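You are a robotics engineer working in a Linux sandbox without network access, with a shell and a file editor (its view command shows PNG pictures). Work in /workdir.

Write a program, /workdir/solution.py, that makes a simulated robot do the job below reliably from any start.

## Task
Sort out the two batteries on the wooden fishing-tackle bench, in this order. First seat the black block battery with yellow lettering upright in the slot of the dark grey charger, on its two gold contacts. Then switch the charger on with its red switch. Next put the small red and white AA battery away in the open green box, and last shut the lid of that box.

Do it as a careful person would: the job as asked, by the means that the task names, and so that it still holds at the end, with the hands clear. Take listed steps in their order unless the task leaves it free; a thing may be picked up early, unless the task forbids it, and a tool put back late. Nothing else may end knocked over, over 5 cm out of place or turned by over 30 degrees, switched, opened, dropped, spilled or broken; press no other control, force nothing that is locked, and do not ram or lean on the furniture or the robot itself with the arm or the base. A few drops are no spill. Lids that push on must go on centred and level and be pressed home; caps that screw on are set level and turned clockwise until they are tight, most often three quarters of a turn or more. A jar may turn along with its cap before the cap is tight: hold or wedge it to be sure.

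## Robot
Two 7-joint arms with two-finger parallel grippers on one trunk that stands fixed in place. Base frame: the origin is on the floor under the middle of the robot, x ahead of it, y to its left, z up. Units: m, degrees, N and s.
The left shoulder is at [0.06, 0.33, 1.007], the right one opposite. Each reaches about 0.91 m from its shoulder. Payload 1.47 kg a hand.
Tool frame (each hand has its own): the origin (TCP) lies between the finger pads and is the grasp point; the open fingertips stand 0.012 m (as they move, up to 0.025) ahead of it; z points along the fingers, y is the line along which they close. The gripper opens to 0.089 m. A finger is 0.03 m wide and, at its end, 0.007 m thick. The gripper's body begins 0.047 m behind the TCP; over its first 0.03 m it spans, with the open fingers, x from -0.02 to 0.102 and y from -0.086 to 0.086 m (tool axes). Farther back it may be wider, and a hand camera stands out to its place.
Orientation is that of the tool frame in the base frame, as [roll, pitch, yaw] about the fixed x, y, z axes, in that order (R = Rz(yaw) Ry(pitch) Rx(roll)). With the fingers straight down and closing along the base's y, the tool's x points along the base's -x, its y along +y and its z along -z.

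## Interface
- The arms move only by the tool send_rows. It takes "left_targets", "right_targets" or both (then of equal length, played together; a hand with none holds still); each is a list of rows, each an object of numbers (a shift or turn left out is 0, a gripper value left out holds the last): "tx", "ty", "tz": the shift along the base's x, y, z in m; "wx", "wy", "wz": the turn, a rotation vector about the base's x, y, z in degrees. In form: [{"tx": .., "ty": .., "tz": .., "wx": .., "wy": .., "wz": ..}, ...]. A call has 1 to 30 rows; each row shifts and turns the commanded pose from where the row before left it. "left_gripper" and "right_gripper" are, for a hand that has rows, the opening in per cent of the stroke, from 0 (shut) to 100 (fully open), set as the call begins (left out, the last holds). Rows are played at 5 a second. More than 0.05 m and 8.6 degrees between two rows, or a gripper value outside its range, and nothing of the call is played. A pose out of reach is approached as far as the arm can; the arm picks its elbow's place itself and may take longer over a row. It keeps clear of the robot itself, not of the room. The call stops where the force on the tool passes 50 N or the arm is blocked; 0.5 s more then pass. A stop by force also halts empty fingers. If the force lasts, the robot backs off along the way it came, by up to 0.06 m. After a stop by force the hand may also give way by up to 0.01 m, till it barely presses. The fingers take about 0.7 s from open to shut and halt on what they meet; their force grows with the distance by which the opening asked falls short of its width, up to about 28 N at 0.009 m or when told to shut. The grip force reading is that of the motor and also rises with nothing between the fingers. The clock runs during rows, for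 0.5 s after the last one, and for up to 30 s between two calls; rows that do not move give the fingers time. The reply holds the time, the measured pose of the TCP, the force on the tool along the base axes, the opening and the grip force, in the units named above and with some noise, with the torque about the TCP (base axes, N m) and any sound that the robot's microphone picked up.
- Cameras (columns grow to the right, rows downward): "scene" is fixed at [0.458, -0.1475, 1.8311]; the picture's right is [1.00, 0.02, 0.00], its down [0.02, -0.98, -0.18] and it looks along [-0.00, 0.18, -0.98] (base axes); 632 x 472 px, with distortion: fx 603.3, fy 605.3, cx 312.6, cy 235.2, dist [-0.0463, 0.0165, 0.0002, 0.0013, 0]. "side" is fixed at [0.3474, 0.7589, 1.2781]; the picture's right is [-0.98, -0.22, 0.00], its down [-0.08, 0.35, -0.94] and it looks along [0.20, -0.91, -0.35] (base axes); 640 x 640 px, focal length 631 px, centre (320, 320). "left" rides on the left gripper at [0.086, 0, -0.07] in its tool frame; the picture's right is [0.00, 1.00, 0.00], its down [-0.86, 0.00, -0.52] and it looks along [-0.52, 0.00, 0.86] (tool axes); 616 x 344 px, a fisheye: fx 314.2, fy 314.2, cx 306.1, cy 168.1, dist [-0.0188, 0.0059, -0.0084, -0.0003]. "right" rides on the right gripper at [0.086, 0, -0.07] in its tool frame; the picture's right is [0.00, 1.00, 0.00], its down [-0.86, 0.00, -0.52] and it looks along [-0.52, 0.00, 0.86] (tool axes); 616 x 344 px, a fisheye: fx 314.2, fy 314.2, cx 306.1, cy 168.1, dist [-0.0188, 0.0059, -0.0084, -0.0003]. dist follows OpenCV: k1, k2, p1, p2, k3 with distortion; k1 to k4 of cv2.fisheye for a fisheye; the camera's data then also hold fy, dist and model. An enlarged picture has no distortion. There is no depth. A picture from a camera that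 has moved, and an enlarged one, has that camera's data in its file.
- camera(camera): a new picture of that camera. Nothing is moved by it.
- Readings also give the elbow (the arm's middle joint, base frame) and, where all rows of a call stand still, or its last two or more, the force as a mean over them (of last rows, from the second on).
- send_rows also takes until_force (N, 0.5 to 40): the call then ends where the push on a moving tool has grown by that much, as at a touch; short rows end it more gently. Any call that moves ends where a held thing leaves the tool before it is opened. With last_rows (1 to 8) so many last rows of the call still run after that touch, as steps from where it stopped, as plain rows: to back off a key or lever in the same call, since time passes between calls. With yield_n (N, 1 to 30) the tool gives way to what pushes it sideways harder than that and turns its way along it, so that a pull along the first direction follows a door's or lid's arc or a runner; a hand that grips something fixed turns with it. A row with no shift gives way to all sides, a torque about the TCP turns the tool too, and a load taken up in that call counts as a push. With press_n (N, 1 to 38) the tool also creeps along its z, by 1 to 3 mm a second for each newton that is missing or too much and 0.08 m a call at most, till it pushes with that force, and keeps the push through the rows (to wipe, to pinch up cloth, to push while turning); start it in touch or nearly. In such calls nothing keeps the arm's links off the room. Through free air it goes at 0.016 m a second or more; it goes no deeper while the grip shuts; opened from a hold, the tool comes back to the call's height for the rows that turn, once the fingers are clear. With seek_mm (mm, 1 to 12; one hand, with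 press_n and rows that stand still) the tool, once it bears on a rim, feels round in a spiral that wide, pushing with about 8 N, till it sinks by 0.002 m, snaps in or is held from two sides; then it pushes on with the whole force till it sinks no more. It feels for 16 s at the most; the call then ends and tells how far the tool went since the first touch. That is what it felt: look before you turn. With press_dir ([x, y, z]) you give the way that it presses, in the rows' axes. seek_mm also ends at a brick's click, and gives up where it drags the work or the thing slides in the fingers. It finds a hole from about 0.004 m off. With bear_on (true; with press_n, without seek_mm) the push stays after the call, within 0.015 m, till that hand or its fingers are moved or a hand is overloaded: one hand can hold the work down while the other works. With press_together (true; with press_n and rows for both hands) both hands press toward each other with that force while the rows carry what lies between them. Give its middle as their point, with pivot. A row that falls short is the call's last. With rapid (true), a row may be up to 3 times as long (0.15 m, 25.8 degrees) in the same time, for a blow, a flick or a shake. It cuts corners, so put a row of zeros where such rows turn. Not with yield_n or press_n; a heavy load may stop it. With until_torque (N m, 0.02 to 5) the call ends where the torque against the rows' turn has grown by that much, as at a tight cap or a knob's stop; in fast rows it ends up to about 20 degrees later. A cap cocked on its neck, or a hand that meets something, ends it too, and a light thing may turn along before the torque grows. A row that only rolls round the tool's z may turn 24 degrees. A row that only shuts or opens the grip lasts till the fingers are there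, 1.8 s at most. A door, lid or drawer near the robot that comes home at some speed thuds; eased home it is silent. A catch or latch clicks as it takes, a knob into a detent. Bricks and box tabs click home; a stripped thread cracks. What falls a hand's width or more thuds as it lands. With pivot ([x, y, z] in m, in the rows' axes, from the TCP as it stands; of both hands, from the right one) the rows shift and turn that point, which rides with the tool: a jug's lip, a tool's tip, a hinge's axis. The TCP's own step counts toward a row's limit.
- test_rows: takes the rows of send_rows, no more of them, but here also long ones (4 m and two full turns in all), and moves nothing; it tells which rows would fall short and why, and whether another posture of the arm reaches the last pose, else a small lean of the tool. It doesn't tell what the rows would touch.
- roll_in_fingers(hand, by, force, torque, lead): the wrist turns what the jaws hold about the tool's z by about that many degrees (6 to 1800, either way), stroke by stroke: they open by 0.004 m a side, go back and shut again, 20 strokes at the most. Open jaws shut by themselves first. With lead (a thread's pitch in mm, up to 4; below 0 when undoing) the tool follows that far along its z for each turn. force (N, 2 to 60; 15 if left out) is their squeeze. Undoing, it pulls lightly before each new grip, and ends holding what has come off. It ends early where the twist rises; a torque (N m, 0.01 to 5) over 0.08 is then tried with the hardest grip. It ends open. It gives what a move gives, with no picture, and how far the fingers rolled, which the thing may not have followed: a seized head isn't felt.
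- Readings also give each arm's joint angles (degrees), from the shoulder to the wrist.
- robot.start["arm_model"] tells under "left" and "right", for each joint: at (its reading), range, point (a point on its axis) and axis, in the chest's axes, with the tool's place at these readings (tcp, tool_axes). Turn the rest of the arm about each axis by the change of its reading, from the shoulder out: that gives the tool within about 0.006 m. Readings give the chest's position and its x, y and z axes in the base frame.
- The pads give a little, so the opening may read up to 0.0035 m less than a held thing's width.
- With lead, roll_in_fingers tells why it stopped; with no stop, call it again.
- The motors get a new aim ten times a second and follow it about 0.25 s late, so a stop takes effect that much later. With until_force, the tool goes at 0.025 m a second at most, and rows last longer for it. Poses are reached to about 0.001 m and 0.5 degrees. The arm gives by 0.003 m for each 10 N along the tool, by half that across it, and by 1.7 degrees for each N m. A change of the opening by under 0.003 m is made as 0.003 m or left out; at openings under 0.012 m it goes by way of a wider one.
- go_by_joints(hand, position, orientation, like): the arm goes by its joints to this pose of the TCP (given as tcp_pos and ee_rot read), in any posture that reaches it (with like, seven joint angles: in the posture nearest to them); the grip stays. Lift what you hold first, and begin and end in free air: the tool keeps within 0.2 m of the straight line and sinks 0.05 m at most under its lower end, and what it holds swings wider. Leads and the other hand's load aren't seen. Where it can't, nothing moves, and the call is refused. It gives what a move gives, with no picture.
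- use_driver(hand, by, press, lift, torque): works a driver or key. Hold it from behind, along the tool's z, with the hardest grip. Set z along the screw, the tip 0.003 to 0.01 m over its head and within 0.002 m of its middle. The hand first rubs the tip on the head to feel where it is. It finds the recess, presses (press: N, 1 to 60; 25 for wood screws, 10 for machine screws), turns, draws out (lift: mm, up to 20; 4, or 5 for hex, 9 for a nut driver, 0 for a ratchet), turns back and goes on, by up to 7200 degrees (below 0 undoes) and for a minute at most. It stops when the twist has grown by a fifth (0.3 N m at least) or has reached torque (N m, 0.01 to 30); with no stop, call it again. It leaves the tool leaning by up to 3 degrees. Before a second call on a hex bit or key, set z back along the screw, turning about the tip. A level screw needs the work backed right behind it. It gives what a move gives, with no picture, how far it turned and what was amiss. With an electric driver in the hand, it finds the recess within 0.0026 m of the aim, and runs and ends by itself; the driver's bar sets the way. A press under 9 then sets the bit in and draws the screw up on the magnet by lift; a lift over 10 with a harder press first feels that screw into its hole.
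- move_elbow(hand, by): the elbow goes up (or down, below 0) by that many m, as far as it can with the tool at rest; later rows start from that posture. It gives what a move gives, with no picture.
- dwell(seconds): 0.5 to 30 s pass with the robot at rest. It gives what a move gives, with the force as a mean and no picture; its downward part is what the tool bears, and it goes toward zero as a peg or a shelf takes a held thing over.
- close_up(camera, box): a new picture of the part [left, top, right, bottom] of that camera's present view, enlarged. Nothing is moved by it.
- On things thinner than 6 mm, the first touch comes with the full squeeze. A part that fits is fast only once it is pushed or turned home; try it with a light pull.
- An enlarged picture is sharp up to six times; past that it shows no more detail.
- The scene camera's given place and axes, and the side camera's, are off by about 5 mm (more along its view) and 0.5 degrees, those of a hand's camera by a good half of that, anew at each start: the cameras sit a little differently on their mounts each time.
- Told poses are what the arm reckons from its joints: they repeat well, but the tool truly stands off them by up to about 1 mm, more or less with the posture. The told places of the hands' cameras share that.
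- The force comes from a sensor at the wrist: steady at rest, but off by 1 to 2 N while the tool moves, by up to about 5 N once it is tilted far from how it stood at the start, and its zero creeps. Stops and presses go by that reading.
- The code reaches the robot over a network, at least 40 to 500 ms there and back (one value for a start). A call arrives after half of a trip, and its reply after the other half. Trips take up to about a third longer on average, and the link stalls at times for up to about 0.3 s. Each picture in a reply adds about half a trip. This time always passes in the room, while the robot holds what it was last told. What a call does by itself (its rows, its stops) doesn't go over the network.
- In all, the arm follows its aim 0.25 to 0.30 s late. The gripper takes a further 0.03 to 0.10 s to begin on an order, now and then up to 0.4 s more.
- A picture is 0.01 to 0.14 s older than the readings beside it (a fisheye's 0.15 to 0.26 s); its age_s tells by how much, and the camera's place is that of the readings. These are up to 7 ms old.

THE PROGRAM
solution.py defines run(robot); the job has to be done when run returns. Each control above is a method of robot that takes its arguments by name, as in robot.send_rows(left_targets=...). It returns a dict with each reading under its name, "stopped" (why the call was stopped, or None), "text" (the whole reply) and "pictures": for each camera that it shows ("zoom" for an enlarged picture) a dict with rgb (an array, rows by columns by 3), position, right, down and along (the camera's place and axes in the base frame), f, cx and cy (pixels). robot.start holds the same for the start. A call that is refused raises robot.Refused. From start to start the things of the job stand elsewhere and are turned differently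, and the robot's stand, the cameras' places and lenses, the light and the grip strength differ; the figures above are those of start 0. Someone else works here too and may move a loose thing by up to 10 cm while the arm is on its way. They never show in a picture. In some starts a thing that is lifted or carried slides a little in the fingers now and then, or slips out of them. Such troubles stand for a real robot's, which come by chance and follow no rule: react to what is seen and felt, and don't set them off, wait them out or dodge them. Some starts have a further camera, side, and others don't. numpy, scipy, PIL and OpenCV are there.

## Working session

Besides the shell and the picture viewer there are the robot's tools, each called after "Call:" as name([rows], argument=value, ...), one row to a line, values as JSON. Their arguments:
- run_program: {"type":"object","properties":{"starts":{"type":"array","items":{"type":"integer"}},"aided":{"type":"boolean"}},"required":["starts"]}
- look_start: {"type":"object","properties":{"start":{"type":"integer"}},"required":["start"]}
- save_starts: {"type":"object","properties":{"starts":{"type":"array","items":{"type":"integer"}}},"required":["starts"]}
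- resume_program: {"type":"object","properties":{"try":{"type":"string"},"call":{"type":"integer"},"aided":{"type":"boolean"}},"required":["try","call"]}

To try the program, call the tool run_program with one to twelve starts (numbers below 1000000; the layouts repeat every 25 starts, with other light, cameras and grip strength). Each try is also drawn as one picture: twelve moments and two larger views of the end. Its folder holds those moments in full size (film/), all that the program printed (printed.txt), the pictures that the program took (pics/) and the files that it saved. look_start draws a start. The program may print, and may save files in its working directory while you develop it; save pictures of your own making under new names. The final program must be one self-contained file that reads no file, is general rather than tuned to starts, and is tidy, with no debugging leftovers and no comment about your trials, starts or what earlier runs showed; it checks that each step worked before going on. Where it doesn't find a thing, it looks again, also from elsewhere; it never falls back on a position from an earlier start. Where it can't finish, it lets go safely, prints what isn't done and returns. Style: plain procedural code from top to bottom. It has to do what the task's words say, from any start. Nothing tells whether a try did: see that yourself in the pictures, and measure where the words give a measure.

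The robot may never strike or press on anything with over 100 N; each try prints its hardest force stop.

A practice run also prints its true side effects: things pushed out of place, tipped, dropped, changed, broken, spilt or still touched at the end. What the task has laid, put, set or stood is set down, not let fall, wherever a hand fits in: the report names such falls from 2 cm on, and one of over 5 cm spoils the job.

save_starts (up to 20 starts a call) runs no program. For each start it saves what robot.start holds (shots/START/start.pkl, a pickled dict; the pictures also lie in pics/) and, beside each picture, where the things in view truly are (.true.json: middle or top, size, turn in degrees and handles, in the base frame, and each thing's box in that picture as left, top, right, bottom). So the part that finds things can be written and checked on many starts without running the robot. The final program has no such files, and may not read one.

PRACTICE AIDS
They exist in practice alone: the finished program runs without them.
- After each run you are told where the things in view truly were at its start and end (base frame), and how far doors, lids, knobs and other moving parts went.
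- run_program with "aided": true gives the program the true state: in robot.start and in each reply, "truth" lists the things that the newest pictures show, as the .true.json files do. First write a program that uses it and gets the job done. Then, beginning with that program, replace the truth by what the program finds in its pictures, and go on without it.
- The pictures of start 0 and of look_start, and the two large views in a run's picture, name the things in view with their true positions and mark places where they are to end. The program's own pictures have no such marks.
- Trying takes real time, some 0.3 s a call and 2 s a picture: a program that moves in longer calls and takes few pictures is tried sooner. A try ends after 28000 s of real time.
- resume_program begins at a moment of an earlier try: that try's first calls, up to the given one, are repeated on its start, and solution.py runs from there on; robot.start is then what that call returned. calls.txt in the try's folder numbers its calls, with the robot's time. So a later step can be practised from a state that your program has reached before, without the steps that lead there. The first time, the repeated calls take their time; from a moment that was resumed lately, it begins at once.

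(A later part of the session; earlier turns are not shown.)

```bash
cd /workdir && wc -l src/*.py && cat src/1_shapes.py src/2_see.py
```

```text
  121 src/1_shapes.py
  240 src/2_see.py
  326 src/3_plan.py
  492 src/4_act.py
   75 src/9_dev.py
 1254 total
"""Seat the block battery in the charger, switch it on, put the AA cell in the box, shut the lid.

Every thing is a set of rounded boxes. The same boxes are fitted to the pictures, tell what hides
what, and keep the hands clear. A pose is a 4x4 matrix; a thing's origin is the middle of its
underside (the charger's lies under the middle of its slot).
"""
import itertools

import cv2
import numpy as np
from scipy import ndimage
from scipy.spatial.transform import Rotation

BENCH = 0.8
AREA = ((0.34, 0.95), (-0.45, 0.5))
BLOCK_SIZE = np.array([0.07, 0.045, 0.05])
CELL_SIZE = np.array([0.05, 0.0142, 0.0142])
SLOT_FLOOR, SLOT_RIM = 0.032, 0.048
ROCKER = np.array([-0.062, -0.035, 0.035])
BOX_FLOOR = 0.008
HINGE = np.array([0.0, 0.062, 0.058])
LID_LENGTH, LID_THICKNESS, LID_OPEN = 0.124, 0.008, 100.0
HANDS = ("left", "right")


# ---------------------------------------------------------------- geometry

def frame(position=(0, 0, 0), turn=(0, 0, 0)):
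    """Poses from positions and rotation vectors in degrees; both may be arrays."""
    position, turn = np.broadcast_arrays(np.asarray(position, float), np.asarray(turn, float))
    pose = np.zeros(position.shape[:-1] + (4, 4))
    rotation = Rotation.from_rotvec(np.radians(turn).reshape(-1, 3)).as_matrix()
    pose[..., :3, :3] = rotation.reshape(position.shape[:-1] + (3, 3))
    pose[..., :3, 3] = position
    pose[..., 3, 3] = 1
    return pose


def carry_points(pose, points):
    return np.asarray(points) @ np.swapaxes(pose[..., :3, :3], -1, -2) + pose[..., None, :3, 3]


def point_of(pose, point):
    return pose[..., :3, :3] @ np.asarray(point, float) + pose[..., :3, 3]


def shifted(pose, by):
    return frame(by) @ pose


def turn_between(a, b):
    """The rotation vector, in degrees about the base axes, that takes a to b."""
    return Rotation.from_matrix(b[..., :3, :3] @ np.swapaxes(a[..., :3, :3], -1, -2)).as_rotvec(degrees=True)


def gap(a, b):
    return np.linalg.norm(a[..., :3, 3] - b[..., :3, 3], axis=-1)


def part(middle, size, colour=None, rounding=0.0, within=np.eye(4)):
    return {"pose": within @ frame(middle), "half": np.asarray(size) / 2, "colour": colour, "rounding": rounding}


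def placed(parts, pose):
    return [dict(p, pose=pose @ p["pose"]) for p in parts]


def lid_frame(angle):
    """The lid in the box's frame: it reaches from the hinge along -y, with its outside towards +z."""
    return frame(HINGE, (-angle, 0, 0))


def shape(name, lid=LID_OPEN):
    """The parts of a thing in its own frame. Those without a colour are not fitted to pictures."""
    if name == "block":
        return [part((0, 0, BLOCK_SIZE[2] / 2), BLOCK_SIZE, "grey", 0.0045)]
    if name == "cell":
        return [part((0, 0, CELL_SIZE[2] / 2), CELL_SIZE, "cell", 0.006)]
    if name == "charger":
        return [part((-0.025, 0, 0.015), (0.13, 0.12, 0.03), "casing", 0.003),
                part((0, 0, 0.039), (0.061, 0.086, 0.018), "slot"),
                part(ROCKER, (0.03, 0.018, 0.008), "red", 0.002),
                part((-0.062, 0.02, 0.0305), (0.024, 0.055, 0.0002), "display"),
                part((0, 0.02, 0.0315), (0.02, 0.01, 0.0002), "gold"),
                part((0, -0.02, 0.0315), (0.02, 0.01, 0.0002), "gold")]
    if name == "box":
        top = lid_frame(lid)
        return [part((0, 0, 0.025), (0.12, 0.12, 0.05), "green", 0.002),
                part((0, -LID_LENGTH / 2, -LID_THICKNESS / 2), (0.124, LID_LENGTH, LID_THICKNESS), "green", 0.002, top),
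                part((0, -0.097, 0.026), (0.021, 0.021, 0.014), "gold", 0.006, top)]
    return [part((0, 0, 0.18), (0.17, 0.17, 0.36), None, 0.08)]


def fingertip(width):
    """How far the fingertips stand ahead of the TCP at this opening."""
    return -0.03 + np.sqrt(0.055 ** 2 - (width / 2 - 0.009) ** 2)


def hand_shape(width):
    """The parts of a hand in the tool's frame; the first two are its pads."""
    finger = ((0.0035, 0.017, (0.03, 0.007, 0.034)), (0.01, 0.027, (0.032, 0.006, 0.028)),
              (0.013, 0.047, (0.026, 0.026, 0.026)), (0.025, 0.075, (0.016, 0.046, 0.036)))
    parts = [part((0, side * (width / 2 + out), fingertip(width) - back), size)
             for out, back, size in finger for side in (-1, 1)]
    return parts + [part((0, 0, -0.07), (0.054, 0.104, 0.048)), part((0, 0, -0.135), (0.076, 0.104, 0.09)),
                    part((-0.044, 0, -0.102), (0.026, 0.04, 0.042)), part((0.06, 0, -0.108), (0.05, 0.012, 0.04)),
                    part((0.091, 0, -0.079), (0.036, 0.026, 0.04))]


def solids(name, pose, lid=LID_OPEN):
    """The parts that a hand can meet and that hide things: like the shape, but the box is hollow."""
    parts = shape(name, lid)
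    if name == "box":
        parts[:1] = [part((0, 0.057, 0.025), (0.12, 0.006, 0.05), "green", 0, frame(turn=(0, 0, turn)))
                     for turn in (0, 90, 180, 270)]
    return placed(parts, pose)


def obstacles(job, without=()):
    return [box for name, pose in job["things"].items() if name not in without
            for box in solids(name, pose, job["lid"])]


# ---------------------------------------------------------------- seeing

def project(picture, points):
    """Pixel columns and rows of points in the base frame."""
    local = (points - picture["position"]) @ np.array([picture["right"], picture["down"], picture["along"]]).T
    depth = np.maximum(local[..., 2], 1e-4)
    x, y = local[..., 0] / depth, local[..., 1] / depth
    radius = np.hypot(x, y) + 1e-9
    k = picture.get("dist")
    if picture.get("model") == "fisheye":
        angle = np.arctan(radius)
        scale = angle * np.polyval([k[3], k[2], k[1], k[0], 1], angle ** 2) / radius
    elif k is not None:
        scale = np.polyval([k[4], k[1], k[0], 1], np.minimum(radius, 1.5) ** 2)
    else:
        scale = 1.0
    return picture["cx"] + picture["f"] * x * scale, picture["cy"] + picture.get("fy", picture["f"]) * y * scale


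def in_frame(picture, points):
    u, v = project(picture, points)
    rows, columns = picture["rgb"].shape[:2]
    return (u > 1) & (u < columns - 2) & (v > 1) & (v < rows - 2)


def sample(image, picture, points):
    u, v = project(picture, np.atleast_2d(points))
    u, v = np.atleast_2d(u).astype(np.float32), np.atleast_2d(v).astype(np.float32)
    return cv2.remap(image, u, v, cv2.INTER_LINEAR, borderMode=cv2.BORDER_REPLICATE).reshape(points.shape[:-1])


def ramp(value, zero, one):
    return np.clip((value - zero) / (one - zero), 0, 1)


def colour_maps(rgb):
    """For each colour, how much each pixel looks like it, from ratios that shading leaves alone."""
    r, g, b = np.moveaxis(np.log(cv2.GaussianBlur(rgb.astype(np.float32), (0, 0), 0.8) + 6), -1, 0)
    warm, yellow = r - g, g - b
    red = ramp(warm - yellow, 0.15, 0.5)
    cool = ramp(yellow + 0.3 * warm, 0.7, 0.25)
    green = ramp(warm, 0.45, 0.15) * ramp(yellow - warm, 0.03, 0.17) * ramp(yellow, 0.75, 0.55)
    grey = cool * (1 - green) * (1 - red)
    white = cool * (1 - green) * ramp(g, np.log(55), np.log(95))
    return {"grey": grey, "casing": cool, "green": green, "red": red, "cell": np.maximum(red, white),
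            "display": ramp(warm, 0.35, 0.15) * ramp(yellow - warm, -0.04, 0.1),
            "gold": np.maximum(ramp(yellow - warm, 0.2, 0.45) * ramp(yellow, 0.3, 0.55), ramp(g, np.log(180), np.log(230))),
            "blue": ramp(yellow, -0.15, -0.3) * ramp(warm, 0.0, -0.15),
            "wood": ramp(warm, 0.25, 0.38) * ramp(yellow, 0.3, 0.45), "light": g}


def colour_map(picture, colour, blur=0.0):
    if "maps" not in picture:
        picture["maps"] = colour_maps(picture["rgb"])
    key = (colour, round(2 * blur))
    if key not in picture["maps"]:
        plain = picture["maps"][colour].astype(np.float32)
        picture["maps"][key] = cv2.GaussianBlur(plain, (0, 0), key[1] / 2) if key[1] else plain
    return picture["maps"][key]


def ray_depth(eye, points, box, grow=0.0):
    """Where the ray through each point enters the box, as a share of the point's distance (inf: never)."""
    inverse = np.linalg.inv(box["pose"])
    start = point_of(inverse, eye)
    way = carry_points(inverse, points) - start + 1e-12
    a, b = (-box["half"] - grow - start) / way, (box["half"] + grow - start) / way
    enter, leave = np.minimum(a, b).max(-1), np.maximum(a, b).min(-1)
    return np.where((enter < leave) & (enter > 0), enter, np.inf)


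def silhouette(eye, box):
    """Points on the outline of a rounded box as seen from the eye, their outward normals and lengths.

    A face seen nearly edge-on mirrors the bench, so each point comes with a second one at which the box's own
    colour is sure to begin.
    """
    inner = np.maximum(box["half"] - box["rounding"], 1e-4)
    local_eye = point_of(np.linalg.inv(box["pose"]), eye)
    axis, first, second, along = (g.ravel() for g in np.meshgrid(range(3), (-1, 1), (-1, 1), np.linspace(-0.9, 0.9, 8)))
    unit = np.eye(3)
    edge, one, two = unit[axis], first[:, None] * unit[(axis + 1) % 3], second[:, None] * unit[(axis + 2) % 3]
    points = (along[:, None] * edge + one + two) * inner
    view = (local_eye - points) / np.linalg.norm(local_eye - points, axis=1, keepdims=True)
    facing = np.array([np.sum(view * one, 1), np.sum(view * two, 1)])
    keep = (facing[0] > 0) != (facing[1] > 0)
    normals = np.cross(edge, view)
    foreshortening = np.linalg.norm(normals, axis=1) + 1e-9
    normals *= (np.sign(np.sum(normals * (one + two), 1)) / foreshortening)[:, None]
    sure, front = points.copy(), np.abs(local_eye).argmax()
    sure[facing.max(0) < 0.3, front] = np.sign(local_eye[front]) * inner[front]
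    points, sure = (carry_points(box["pose"], p + box["rounding"] * normals)[keep] for p in (points, sure))
    return points, sure, (normals @ box["pose"][:3, :3].T)[keep], (box["half"][axis] * foreshortening)[keep]


LOOKS_LIKE = {"grey": ("grey", "casing", "slot"), "casing": ("grey", "slot"), "green": ("green",),
              "cell": ("red", "display")}
SHARE = {"grey": 1, "cell": 1, "green": 3, "casing": 2, "red": 1, "display": 1, "gold": 0.7}


def outline(picture, parts, pose, others, band):
    """Pairs of points just inside and outside each part's outline, weighted where they can be told apart."""
    eye, own, pairs = picture["position"], placed(parts, pose), []
    for box in own:
        if box["colour"] not in SHARE:
            continue
        points, sure, normals, lengths = silhouette(eye, box)
        inside, outside = sure - min(band, np.median(box["half"])) * normals, points + band * normals
        seen = in_frame(picture, inside) & in_frame(picture, outside)
        for other in others + picture.get("hand", []):
            alike = other["colour"] in LOOKS_LIKE.get(box["colour"], ())
            for side in (inside, outside):
                seen &= ray_depth(eye, side, other, 0.002) > (1e6 if alike else 1)
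        for other in own:
            if other is not box and other["colour"] in LOOKS_LIKE.get(box["colour"], ()):
                seen &= np.isinf(ray_depth(eye, outside, other))
            elif other is not box and other["colour"] == "green":
                seen &= ray_depth(eye, inside, other) > 1
        weights = SHARE[box["colour"]] * lengths / lengths.sum()
        pairs.append((box["colour"], inside[seen], outside[seen], weights[seen], weights.sum()))
    return pairs


def contrast(picture, pairs, moves, blur):
    """For each rigid move of the outline, how well it parts its colours from the rest (0 to 1)."""
    total = np.zeros(len(moves))
    for colour, inside, outside, weights, _ in pairs:
        if len(weights):
            image = colour_map(picture, colour, blur)
            step = sample(image, picture, carry_points(moves, inside)) - sample(image, picture, carry_points(moves, outside))
            total += step @ weights
    return total / max(sum(p[3].sum() for p in pairs), 0.45 * sum(p[4] for p in pairs))


def pixel_size(picture, pose):
    return np.linalg.norm(pose[:3, 3] - picture["position"]) / picture["f"]


def match(picture, parts, pose, others):
    band = max(0.003, 2 * pixel_size(picture, pose))
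    return contrast(picture, outline(picture, parts, pose, others, band), np.eye(4)[None], 0)[0]


def refine(picture, parts, pose, others, reach=0.004, free=(1, 1, 0, 0, 0, 1)):
    """Shift and turn the pose, in ever finer steps, onto the outline in the picture. Gives pose and match."""
    random = np.random.default_rng(0)
    pixel = pixel_size(picture, pose)
    lever = np.linalg.norm(parts[0]["half"])
    while reach > max(0.0002, 0.2 * pixel):
        band = max(reach, 1.2 * pixel, 0.0008)
        pairs = outline(picture, parts, pose, others, band)
        centre = pose @ parts[0]["pose"]
        mean, spread = np.zeros(6), reach * np.array(free) * np.repeat([1, np.degrees(0.7 / lever)], 3)
        for scale in (1, 0.6, 0.4):
            trials = mean + scale * spread * random.standard_normal((250, 6))
            moves = centre @ frame(trials[:, :3], trials[:, 3:]) @ np.linalg.inv(centre)
            mean = trials[np.argsort(-contrast(picture, pairs, moves, 0.6 * band / pixel))[:15]].mean(0)
        pose = centre @ frame(mean[:3], mean[3:]) @ np.linalg.inv(centre) @ pose
        reach *= 0.55
    return pose, match(picture, parts, pose, others)


def bench_grid(height, step=0.004):
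    x, y = np.meshgrid(np.arange(*AREA[0], step), np.arange(*AREA[1], step), indexing="ij")
    return np.stack([x, y, np.full_like(x, BENCH + height)], -1)


def patches(picture, colour, height, radius, others, count):
    """The places on the bench where a patch of about this radius stands out most in this colour."""
    grid = bench_grid(height)
    image = sample(colour_map(picture, colour), picture, grid) * in_frame(picture, grid)
    for other in others + picture.get("hand", []):
        alike = other["colour"] in LOOKS_LIKE.get(colour, ())
        image *= ray_depth(picture["position"], grid.reshape(-1, 3), other, 0.003).reshape(image.shape) > (1e6 if alike else 1)
    blur = 0.7 * radius / 0.004
    response = ndimage.gaussian_filter(image, blur) - ndimage.gaussian_filter(image, 2 * blur)
    peaks = (response == ndimage.maximum_filter(response, int(3 * blur) | 1)) & (response > 0.02)
    return grid[peaks][np.argsort(-response[peaks])[:count], :2]


# colour, height and radius of the patch that gives a thing away; how far off it may lie; the turns to try
SEARCH = {"charger": ("casing", 0.03, 0.06, 0.04, range(0, 360, 10)),
          "box": ("green", 0.05, 0.06, 0.07, range(0, 360, 10)),
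          "block": ("grey", 0.03, 0.03, 0.025, range(0, 180, 15)),
          "cell": ("red", 0.007, 0.012, 0.016, range(0, 180, 15))}


def search(picture, name, parts, others, rests):
    """The best pose of a thing anywhere on the bench, lying in any of these ways, and its match."""
    colour, height, radius, spread, yaws = SEARCH[name]
    steps = np.linspace(-spread, spread, 13)
    moves = frame([(x, y, 0) for x in steps for y in steps])
    band = max(steps[1] - steps[0], 0.004)
    guesses = []
    for spot in patches(picture, colour, height, radius, others, 4):
        for yaw, rest in itertools.product(yaws, rests):
            pose = frame((*spot, BENCH), (0, 0, yaw)) @ rest
            pose[:2, 3] += spot - point_of(pose, parts[0]["pose"][:3, 3])[:2]
            pairs = outline(picture, parts, pose, others, band)
            scores = contrast(picture, pairs, moves, 0.5 * band / pixel_size(picture, pose))
            guesses.append((scores.max(), moves[scores.argmax()] @ pose))
    guesses.sort(key=lambda guess: -guess[0])
    fits = [refine(picture, parts, pose, others, 0.7 * band) for _, pose in guesses[:5]]
    return max(fits, key=lambda fit: fit[1], default=(None, 0.0))


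def find_lantern(pictures):
    """The place where the lantern's blue foot, side tubes and cap show in most pictures, or None."""
    ring = [(0.04 * np.cos(a), 0.04 * np.sin(a), 0.04) for a in np.arange(8) * np.pi / 4]
    tubes = [(0, y, z) for y in (-0.075, 0.075) for z in (0.1, 0.15, 0.2)]
    cap = [(0, 0, z) for z in (0.25, 0.27, 0.29, 0.31)]
    x, y = np.meshgrid(np.arange(*AREA[0], 0.01), np.arange(-0.65, 0.65, 0.01))
    places = np.stack([x.ravel(), y.ravel(), np.full(x.size, BENCH)], -1)
    points = places[:, None] + np.array(ring + tubes + cap)
    votes = [(sample(colour_map(p, "blue", 3), p, points) * in_frame(p, points)).mean(1) for p in pictures]
    total = np.sqrt(votes).sum(0)
    return frame(places[total.argmax()]) if total.max() > 0.5 else None


def lens_error(pictures, tool, width):
    """How far the pads seem off their place in the tool's frame, from pictures with other things behind them."""
    steady = dict(pictures[0], maps={"casing": np.min([colour_map(p, "casing") for p in pictures], 0)})
    parts = hand_shape(width)
    pads = [dict(pad, colour="casing", rounding=0.001) for pad in parts[:2]]
    fit, score = refine(steady, pads, tool, placed(parts[2:], tool), 0.005, (1, 1, 1, 0, 0, 0))
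    error = point_of(np.linalg.inv(tool), fit[:3, 3])
    return error if score > 0.6 and np.linalg.norm(error) < 0.012 else np.zeros(3)


def bare_wood(picture):
    """Places on the bench and how far plain wood reaches around each."""
    grid = bench_grid(0)
    light = sample(colour_map(picture, "light"), picture, grid)
    edges = ndimage.gaussian_gradient_magnitude(light, 1) > 0.12
    wood = (sample(colour_map(picture, "wood"), picture, grid) > 0.5) & in_frame(picture, grid) & ~edges
    wood[[0, -1]] = wood[:, [0, -1]] = False
    room = ndimage.distance_transform_edt(wood) * 0.004
    return grid[::5, ::5].reshape(-1, 3), room[::5, ::5].ravel()
```

```bash
cd /workdir && cat src/3_plan.py
```

```text
# ---------------------------------------------------------------- planning

DOWN = frame(turn=(180, 0, 0))
ENOUGH, AMPLE = 0.03, 0.011


def heading(job, hand, position):
    way = position - job["arms"][hand]["points"][0]
    return np.degrees(np.arctan2(way[..., 1], way[..., 0]))


def to_coordinates(job, hand, pose):
    """A tool pose as place, lean and turn, the turn counted so that it never passes the wrist's stop."""
    axis = np.cross([0, 0, -1], pose[..., :3, 2])
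    sine = np.linalg.norm(axis, axis=-1, keepdims=True) + 1e-9
    lean = axis / sine * np.degrees(np.arctan2(sine, -pose[..., 2:3, 2]))
    upright = frame(turn=-lean) @ pose
    ahead = heading(job, hand, pose[..., :3, 3])
    yaw = ahead + (np.degrees(np.arctan2(upright[..., 1, 0], upright[..., 0, 0])) - ahead + 180) % 360 - 180
    return np.concatenate([pose[..., :3, 3], lean[..., :2], yaw[..., None]], -1)


def from_coordinates(c):
    c = np.asarray(c, float)
    zero = np.zeros_like(c[..., :1])
    lean, turn = np.concatenate([c[..., 3:5], zero], -1), np.concatenate([zero, zero, c[..., 5:]], -1)
    return frame(c[..., :3], lean) @ frame(turn=turn) @ DOWN


def interpolate(job, hand, poses, step=0.03, turn=7.0):
    """Poses along the way through these, at most a step and a turn apart, without the first."""
    stations, between = to_coordinates(job, hand, np.array(poses)), []
    for a, b in zip(stations, stations[1:]):
        count = max(np.linalg.norm(b[:3] - a[:3]) / step, np.linalg.norm(b[3:] - a[3:]) / turn)
        between += list(np.linspace(a, b, int(count) + 2)[1:])
    return from_coordinates(between)


def read_arm(start, hand):
    model, chest = start["arm_model"][hand], np.array(start["chest position"])
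    tool = frame(chest + model["tcp"])
    tool[:3, :3] = np.array(model["tool_axes"]).T
    axes = np.array(model["axis"])
    return {"at": np.array(model["at"]), "range": np.array(model["range"]), "points": chest + model["point"],
            "axes": axes / np.linalg.norm(axes, axis=1, keepdims=True), "tool": tool}


def arm_at(arm, joints):
    """The tool's pose and each joint's place and axis, for many sets of joint angles."""
    pose, points, axes = np.tile(np.eye(4), (len(joints), 1, 1)), [], []
    for point, axis, angle in zip(arm["points"], arm["axes"], (joints - arm["at"]).T):
        points.append(point_of(pose, point))
        axes.append(pose[:, :3, :3] @ axis)
        pose = pose @ frame(point, angle[:, None] * axis) @ frame(-point)
    return pose @ arm["tool"], np.stack(points, 1), np.stack(axes, 1)


def solve_arm(job, hand, poses):
    """Elbow-up joint angles for many tool poses, and whether each is reached with room to spare."""
    arm = job["arms"][hand]
    ahead = heading(job, hand, poses[:, :3, 3])
    joints = np.tile([0.0, 10, 0, 90, 0, 70, 0], (len(poses), 1))
    joints[:, 0] = ahead * np.sign(arm["axes"][0, 2])
    joints[:, 6] = (to_coordinates(job, hand, poses)[:, 5] - ahead) * np.sign(arm["axes"][6, 2])
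    for _ in range(14):
        tool, points, axes = arm_at(arm, joints)
        miss = np.hstack([poses[:, :3, 3] - tool[:, :3, 3], 0.3 * np.radians(turn_between(tool, poses))])
        jacobian = np.concatenate([np.cross(axes, tool[:, None, :3, 3] - points), 0.3 * axes], -1)
        jacobian[:, 2] = 0
        normal = np.swapaxes(jacobian, 1, 2) @ jacobian + 2e-4 * np.eye(6)
        change = np.degrees(jacobian @ np.linalg.solve(normal, miss[..., None]))[..., 0]
        joints += change / np.maximum(1, np.abs(change).max(1, keepdims=True) / 25)
    inside = np.all((joints > arm["range"][:, 0] + 12) & (joints < arm["range"][:, 1] - 12), 1)
    easy = (joints[:, 3] > 38) & (np.abs(joints[:, 4]) < 100) & (joints[:, 5] > 8) & (joints[:, 5] < 140)
    return joints, inside & easy & (np.linalg.norm(miss, axis=1) < 0.002)


def surface_points(parts, spacing=0.012):
    clouds = []
    for box in parts:
        ticks = [np.linspace(-h, h, int(2 * h / spacing) + 2) for h in box["half"]]
        points = np.stack(np.meshgrid(*ticks), -1).reshape(-1, 3)
        clouds.append(carry_points(box["pose"], points[np.any(np.isclose(np.abs(points), box["half"]), 1)]))
    return np.vstack(clouds)


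def distance_to(boxes, points):
    flat = np.ascontiguousarray(points.reshape(-1, 3).T, dtype=np.float32)
    distance = np.full(flat.shape[1], np.inf, np.float32)
    for box in boxes:
        inverse = np.linalg.inv(box["pose"]).astype(np.float32)
        over = np.abs(inverse[:3, :3] @ flat + inverse[:3, 3:]) - np.float32(box["half"] - box["rounding"])[:, None]
        outside = np.sqrt(np.sum(np.maximum(over, 0) ** 2, 0))
        distance = np.minimum(distance, outside + np.minimum(over.max(0), 0) - box["rounding"])
    return distance.reshape(points.shape[:-1])


def clearance(job, hand, poses, width, boxes, held=()):
    """For each tool pose, the room left around hand, load and forearm; -1 where it is out of reach."""
    flat = poses.reshape(-1, 4, 4)
    joints, reached = solve_arm(job, hand, flat)
    room = np.full(len(flat), -1.0)
    if reached.any():
        _, points, axes = arm_at(job["arms"][hand], joints[reached])
        forearm = axes[:, 4] * np.sign(np.sum(axes[:, 4] * (points[:, 3] - points[:, 5]), 1, keepdims=True))
        links = points[:, 5:6] + np.linspace(0, 0.33, 12)[:, None] * forearm[:, None]
        wrist = carry_points(flat[reached], [(0, 0, z) for z in (-0.19, -0.22, -0.25, -0.28)])
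        cloud = surface_points(hand_shape(width) + list(held))
        body = carry_points(flat[reached], cloud[cloud[:, 2] < -0.06])
        room[reached] = np.min([distance_to(boxes, carry_points(flat[reached], cloud)).min(1),
                                distance_to(boxes, links).min(1) - 0.065, distance_to(boxes, wrist).min(1) - 0.045,
                                body[..., 2].min(1) - BENCH - 0.025], 0)
    return np.minimum(room, ENOUGH).reshape(poses.shape[:-2])


def awkwardness(job, hand, poses):
    """A small cost, in metres of clearance, for a stretched arm and a bent or twisted wrist."""
    joints, _ = solve_arm(job, hand, poses.reshape(-1, 4, 4))
    cost = (joints[:, 4] / 100) ** 2 + (joints[:, 6] / 160) ** 2 + 3 * ramp(joints[:, 3], 72, 38) + ramp(joints[:, 5], 30, 8)
    return 0.002 * cost.reshape(poses.shape[:-2])


def route(job, hand, start, goal, width, boxes, held=()):
    """The shortest clear way between two tool poses; a load is kept low. None if there is none."""
    ends = clearance(job, hand, np.array([start, goal]), width, boxes, held)
    a, b = to_coordinates(job, hand, np.array([start, goal]))
    across = np.cross(b[:3] - a[:3], [0, 0, 1])
    across /= np.linalg.norm(across) + 1e-9
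    ways = [[a, b]]
    for height, aside, (first, second), turn in itertools.product(
            np.arange(min(a[2], b[2]), 1.16, 0.035), (0, -0.06, 0.06, -0.12, 0.12, -0.18, 0.18),
            ((0, 1), (0.25, 0.75), (0.4, 1), (0, 0.6)), ((0, 1), (0, 0), (1, 1), (0.5, 0.5))):
        stops = [np.concatenate([a[:3] + share * (b[:3] - a[:3]) + aside * across, a[3:] + t * (b[3:] - a[3:])])
                 for share, t in zip((first, second), turn)]
        for stop in stops:
            stop[2] = height
        ways.append([a, *stops, b])

    def cost(way):
        way = np.array(way)
        lengths = np.linalg.norm(np.diff(way * [1, 1, 1, 0.001, 0.001, 0.001], axis=0), axis=1)
        return lengths @ (1 + (25 if held else 0) * ((way[1:, 2] + way[:-1, 2]) / 2 - min(a[2], b[2])))

    ways.sort(key=cost)
    best, best_margin = None, -0.015
    for first in range(0, len(ways), 24):
        paths = [interpolate(job, hand, from_coordinates(way), 0.025, 12) for way in ways[first:first + 24]]
        poses = np.concatenate(paths)
        wanted = np.minimum(np.where(ends[0] < -0.5, 0.022, ends[0]) - 0.002 + 0.2 * gap(poses, start),
                            ends[1] - 0.002 + 0.2 * gap(poses, goal))
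        margins = clearance(job, hand, poses, width, boxes, held) - np.minimum(wanted, 0.022)
        margins[gap(poses, start) < 0.01] = 0
        for way, margin in zip(ways[first:], np.split(margins, np.cumsum([len(p) for p in paths])[:-1])):
            if margin.min() >= 0:
                return list(from_coordinates(way))[1:]
            if margin.min() > best_margin:
                best, best_margin = list(from_coordinates(way))[1:], margin.min()
        if best is not None and first >= 480:
            break
    return best


def grasp(yaw, tilt, across, lowest, back):
    """A tool pose in a thing's frame: leaning about the closing line, with the fingers' lowest corner at a height."""
    angle = np.radians(tilt)
    height = lowest + fingertip(across) * np.cos(angle) + 0.015 * abs(np.sin(angle))
    return frame(turn=(0, 0, yaw)) @ frame((-back, 0, height), (0, -tilt, 0)) @ DOWN


def grasps(name):
    """The ways to take a thing: tool pose in its frame, width held, openings to take and leave it, and a cost."""
    ways = []
    if name == "block":
        for yaw, tilt, shift in itertools.product((0, 90, 180, 270), (-40, -30, -15, 0, 15, 25, 30, 35, 40, 45, 55, 65), (0, 0.014)):
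            across = BLOCK_SIZE[0 if yaw % 180 else 1]
            back = 0.008 * np.sin(np.radians(tilt)) + shift * np.sign(tilt)
            opening = min(across + 0.024, 0.0887)
            if not (shift and (yaw % 180 or not tilt)):
                ways.append({"pose": grasp(yaw, tilt, across, 0.021, back), "across": across, "take": opening,
                             "leave": opening, "cost": 0.0001 * abs(tilt - 33) + 0.3 * shift})
    else:
        for yaw, tilt in itertools.product((0, 180), (-20, -10, 0, 10, 20, 30)):
            angle = np.radians(tilt)
            back = 0.025 * np.sin(angle) - np.sign(tilt) * np.interp(abs(tilt), (10, 20, 30), (0, 0.007, 0.009))
            ways.append({"pose": grasp(yaw, tilt, CELL_SIZE[1], 0.002, back), "across": CELL_SIZE[1],
                         "take": 0.034, "leave": 0.024, "cost": 0.00025 * abs(tilt)})
    return ways


def backed_off(poses, distance, slant):
    """Tool poses moved away from the work: straight up (slant 0) or back along the fingers (slant 1)."""
    way = np.array([0, 0, 1 - slant]) - slant * poses[..., :3, 2]
    return shifted(poses, distance * way / way[..., 2:])


def access(job, hand, name, poses, boxes, purpose):
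    """For each pose of a thing and each grasp: the clearance on the way in, its merit, and the best slant."""
    ways, slants = grasps(name), (0, 1) if purpose == "take" else (0,)
    tools = np.asarray(poses)[:, None] @ np.array([way["pose"] for way in ways])
    rooms = np.zeros((len(slants),) + tools.shape[:2])
    for opening in {way[purpose] for way in ways}:
        which = np.array([way[purpose] == opening for way in ways])
        for i, slant in enumerate(slants):
            line = np.array([backed_off(tools[:, which], d, slant) for d in (0, 0.025, 0.05, 0.08)])
            rooms[i][:, which] = clearance(job, hand, line, opening, boxes).min(0)
    room = rooms.max(0)
    merit = np.minimum(room, 0.02) - awkwardness(job, hand, tools) - [way["cost"] for way in ways]
    return room, np.where(room > 0.003, merit, -1), np.array(slants)[rooms.argmax(0)]


def plan_transfer(job, name, pose, goals, around_goal):
    """The best way for one hand to bring a thing from this pose to one of the goals, or None."""
    best = None
    for hand in HANDS:
        room, merit, slant = (v[0] for v in access(job, hand, name, [pose], obstacles(job, [name]), "take"))
        if merit.max() < -0.5:
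            continue
        goal_room, goal_merit, _ = access(job, hand, name, goals, around_goal, "leave")
        total = merit + goal_merit
        goal, way = np.unravel_index(total.argmax(), total.shape)
        if total.max() > -0.5 and (best is None or total.max() > best["merit"]):
            best = dict(grasps(name)[way], hand=hand, goal=goals[goal], slant=slant[way], merit=total.max(),
                        room=min(room[way], goal_room[goal, way]))
    return best


def free_places(job, name, near):
    """Some places on the bare bench, apart from one another, where a thing can be stood; the handiest first."""
    places, wood = job["bare"]
    free = np.minimum(wood + 0.03, distance_to(obstacles(job, [name]), places + (0, 0, 0.03)))
    handy = np.linalg.norm(places[:, :2] - (0.54, 0.03), axis=1)
    order = np.argsort(handy + 0.3 * np.linalg.norm(places - near, axis=1) - 3 * np.minimum(free, 0.12))
    chosen = []
    for place in places[order][free[order] > 0.075]:
        if len(chosen) < 6 and all(np.linalg.norm(place - other) >= 0.05 for other in chosen):
            chosen.append(place)
    return chosen


def plan_delivery(job, name, goals, around_goal):
    """A transfer straight to a goal if there is room for it, else to a free spot from where there is."""
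    pose, boxes = job["things"][name], obstacles(job, [name])
    best = plan_transfer(job, name, pose, goals, around_goal)
    best = best and dict(best, final=True)
    if best and best["room"] >= AMPLE:
        return best
    onward = [access(job, hand, name, goals, around_goal, "leave")[0].max(0) for hand in HANDS]
    for place in free_places(job, name, pose[:3, 3]):
        spots = frame(place, [(0, 0, yaw) for yaw in range(0, 360, 20)])
        later = np.max([np.minimum(access(job, hand, name, spots, boxes, "take")[0], room).max(1)
                        for hand, room in zip(HANDS, onward)], 0)
        good = later > max(0.003, min(later.max() - 0.002, 0.02))
        plan = good.any() and plan_transfer(job, name, pose, spots[good], boxes)
        if plan and (not best or min(plan["room"], later.max()) > best["room"] + 0.003):
            best = dict(plan, final=False, room=min(plan["room"], later.max()))
        if best and best["room"] >= AMPLE:
            break
    return best


def slot_poses(job):
    return job["things"]["charger"] @ frame((0, 0, SLOT_FLOOR), [(0, 0, 90), (0, 0, -90)])


def box_poses(job):
    return job["things"]["box"] @ np.array([frame((0, y, BOX_FLOOR), (0, 0, yaw))
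                                            for y in (0, -0.015) for yaw in range(0, 360, 15)])


def tip_at(tool, point):
    """The tool pose, turned like this one, that puts the lowest edge of the shut fingertips on a point."""
    corners = carry_points(tool, [(x, y, fingertip(0)) for x in (-0.014, 0.014) for y in (-0.007, 0.007)])
    lowest = corners[:, 2].min()
    middle = corners[corners[:, 2] < lowest + 0.002].mean(0)
    return shifted(tool, np.asarray(point) - (middle[0], middle[1], lowest))


def plan_rocker(job):
    """The hand, and its pose in the charger's frame, for touching the raised end of the rocker."""
    options = []
    for hand, yaw, lean in itertools.product(HANDS, (-90, 90), (20, 25, 30, 35)):
        tool = tip_at(frame(turn=(0, -lean, 0)) @ frame(turn=(0, 0, yaw)) @ DOWN, ROCKER + (0.0085, 0, 0.0055))
        line = shifted(job["things"]["charger"] @ tool, [(0, 0, up) for up in (-0.004, 0.03, 0.06)])
        room = clearance(job, hand, line, 0, obstacles(job, ["charger"])).min()
        merit = min(room, 0.012) - awkwardness(job, hand, line).max() - 0.0001 * abs(lean - 25)
        options.append((merit if room > 0.003 else -1, hand, tool))
    merit, hand, tool = max(options, key=lambda option: option[0])
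    return (hand, tool) if merit > -1 else None


CAGE = 0.05


def cage_pose(angle, offset, yaw, forward, sideways):
    """A tool pose in the box's frame with the lid's edge between the fingers, resting on the front one."""
    lean = forward * ramp(angle, 80, 30)
    tool = frame(turn=(lean, 0, 0)) @ frame(turn=(0, sideways, 0)) @ frame(turn=(0, 0, yaw)) @ DOWN
    front = -np.sign(tool[1, 1]) * CAGE / 2
    tip = min((point_of(tool, (x, front, fingertip(CAGE))) for x in (0, -0.015, 0.015)), key=lambda p: round(p[2], 4))
    a, b = np.radians(min(angle, 60)), np.radians(lean)
    under_rear_finger = CAGE * (np.sin(b) + np.cos(b) * np.tan(a)) - LID_THICKNESS / np.cos(a) - 0.003
    depth = min(0.017, under_rear_finger, LID_LENGTH * np.sin(a) - 0.004)
    edge = point_of(lid_frame(angle), (offset, -LID_LENGTH, -LID_THICKNESS))
    target = edge + depth * np.array([0, np.tan(b), -1])
    tip[0] = point_of(tool, (0, 0, fingertip(CAGE)))[0]
    return shifted(tool, target - tip)


def plan_lid(job):
    """The hand, and its poses in the box's frame, for taking the lid's edge and lowering it."""
    box, options = job["things"]["box"], []
    angles = [job["lid"] - 9] + [a for a in range(85, 0, -5) if a < job["lid"] - 9]
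    for offset, yaw, forward, sideways in itertools.product((-0.036, 0.036), (0, 180), (20, 10, 0, -10), (0, -15, 15, -30, 30)):
        arc = np.array([cage_pose(angle, offset, yaw, forward, sideways) for angle in angles])
        line = box @ np.concatenate([[shifted(arc[0], (0, 0, 0.04))], arc[::3], arc[-1:]])
        knob = solids("box", box, 30)[-1:]
        past_knob = distance_to(knob, carry_points(box @ cage_pose(30, offset, yaw, forward, sideways),
                                                   surface_points(hand_shape(CAGE)))).min()
        for hand in HANDS:
            room = clearance(job, hand, line, CAGE, obstacles(job, ["box", "cell"])).min()
            merit = min(room, 0.025) + min(past_knob, 0.008) + 0.0003 * forward - 0.0002 * abs(sideways)
            options.append((merit - awkwardness(job, hand, line).max() if room > 0.008 else -1, hand, arc))
    merit, hand, arc = max(options, key=lambda option: option[0])
    return (hand, arc) if merit > -1 else None
```

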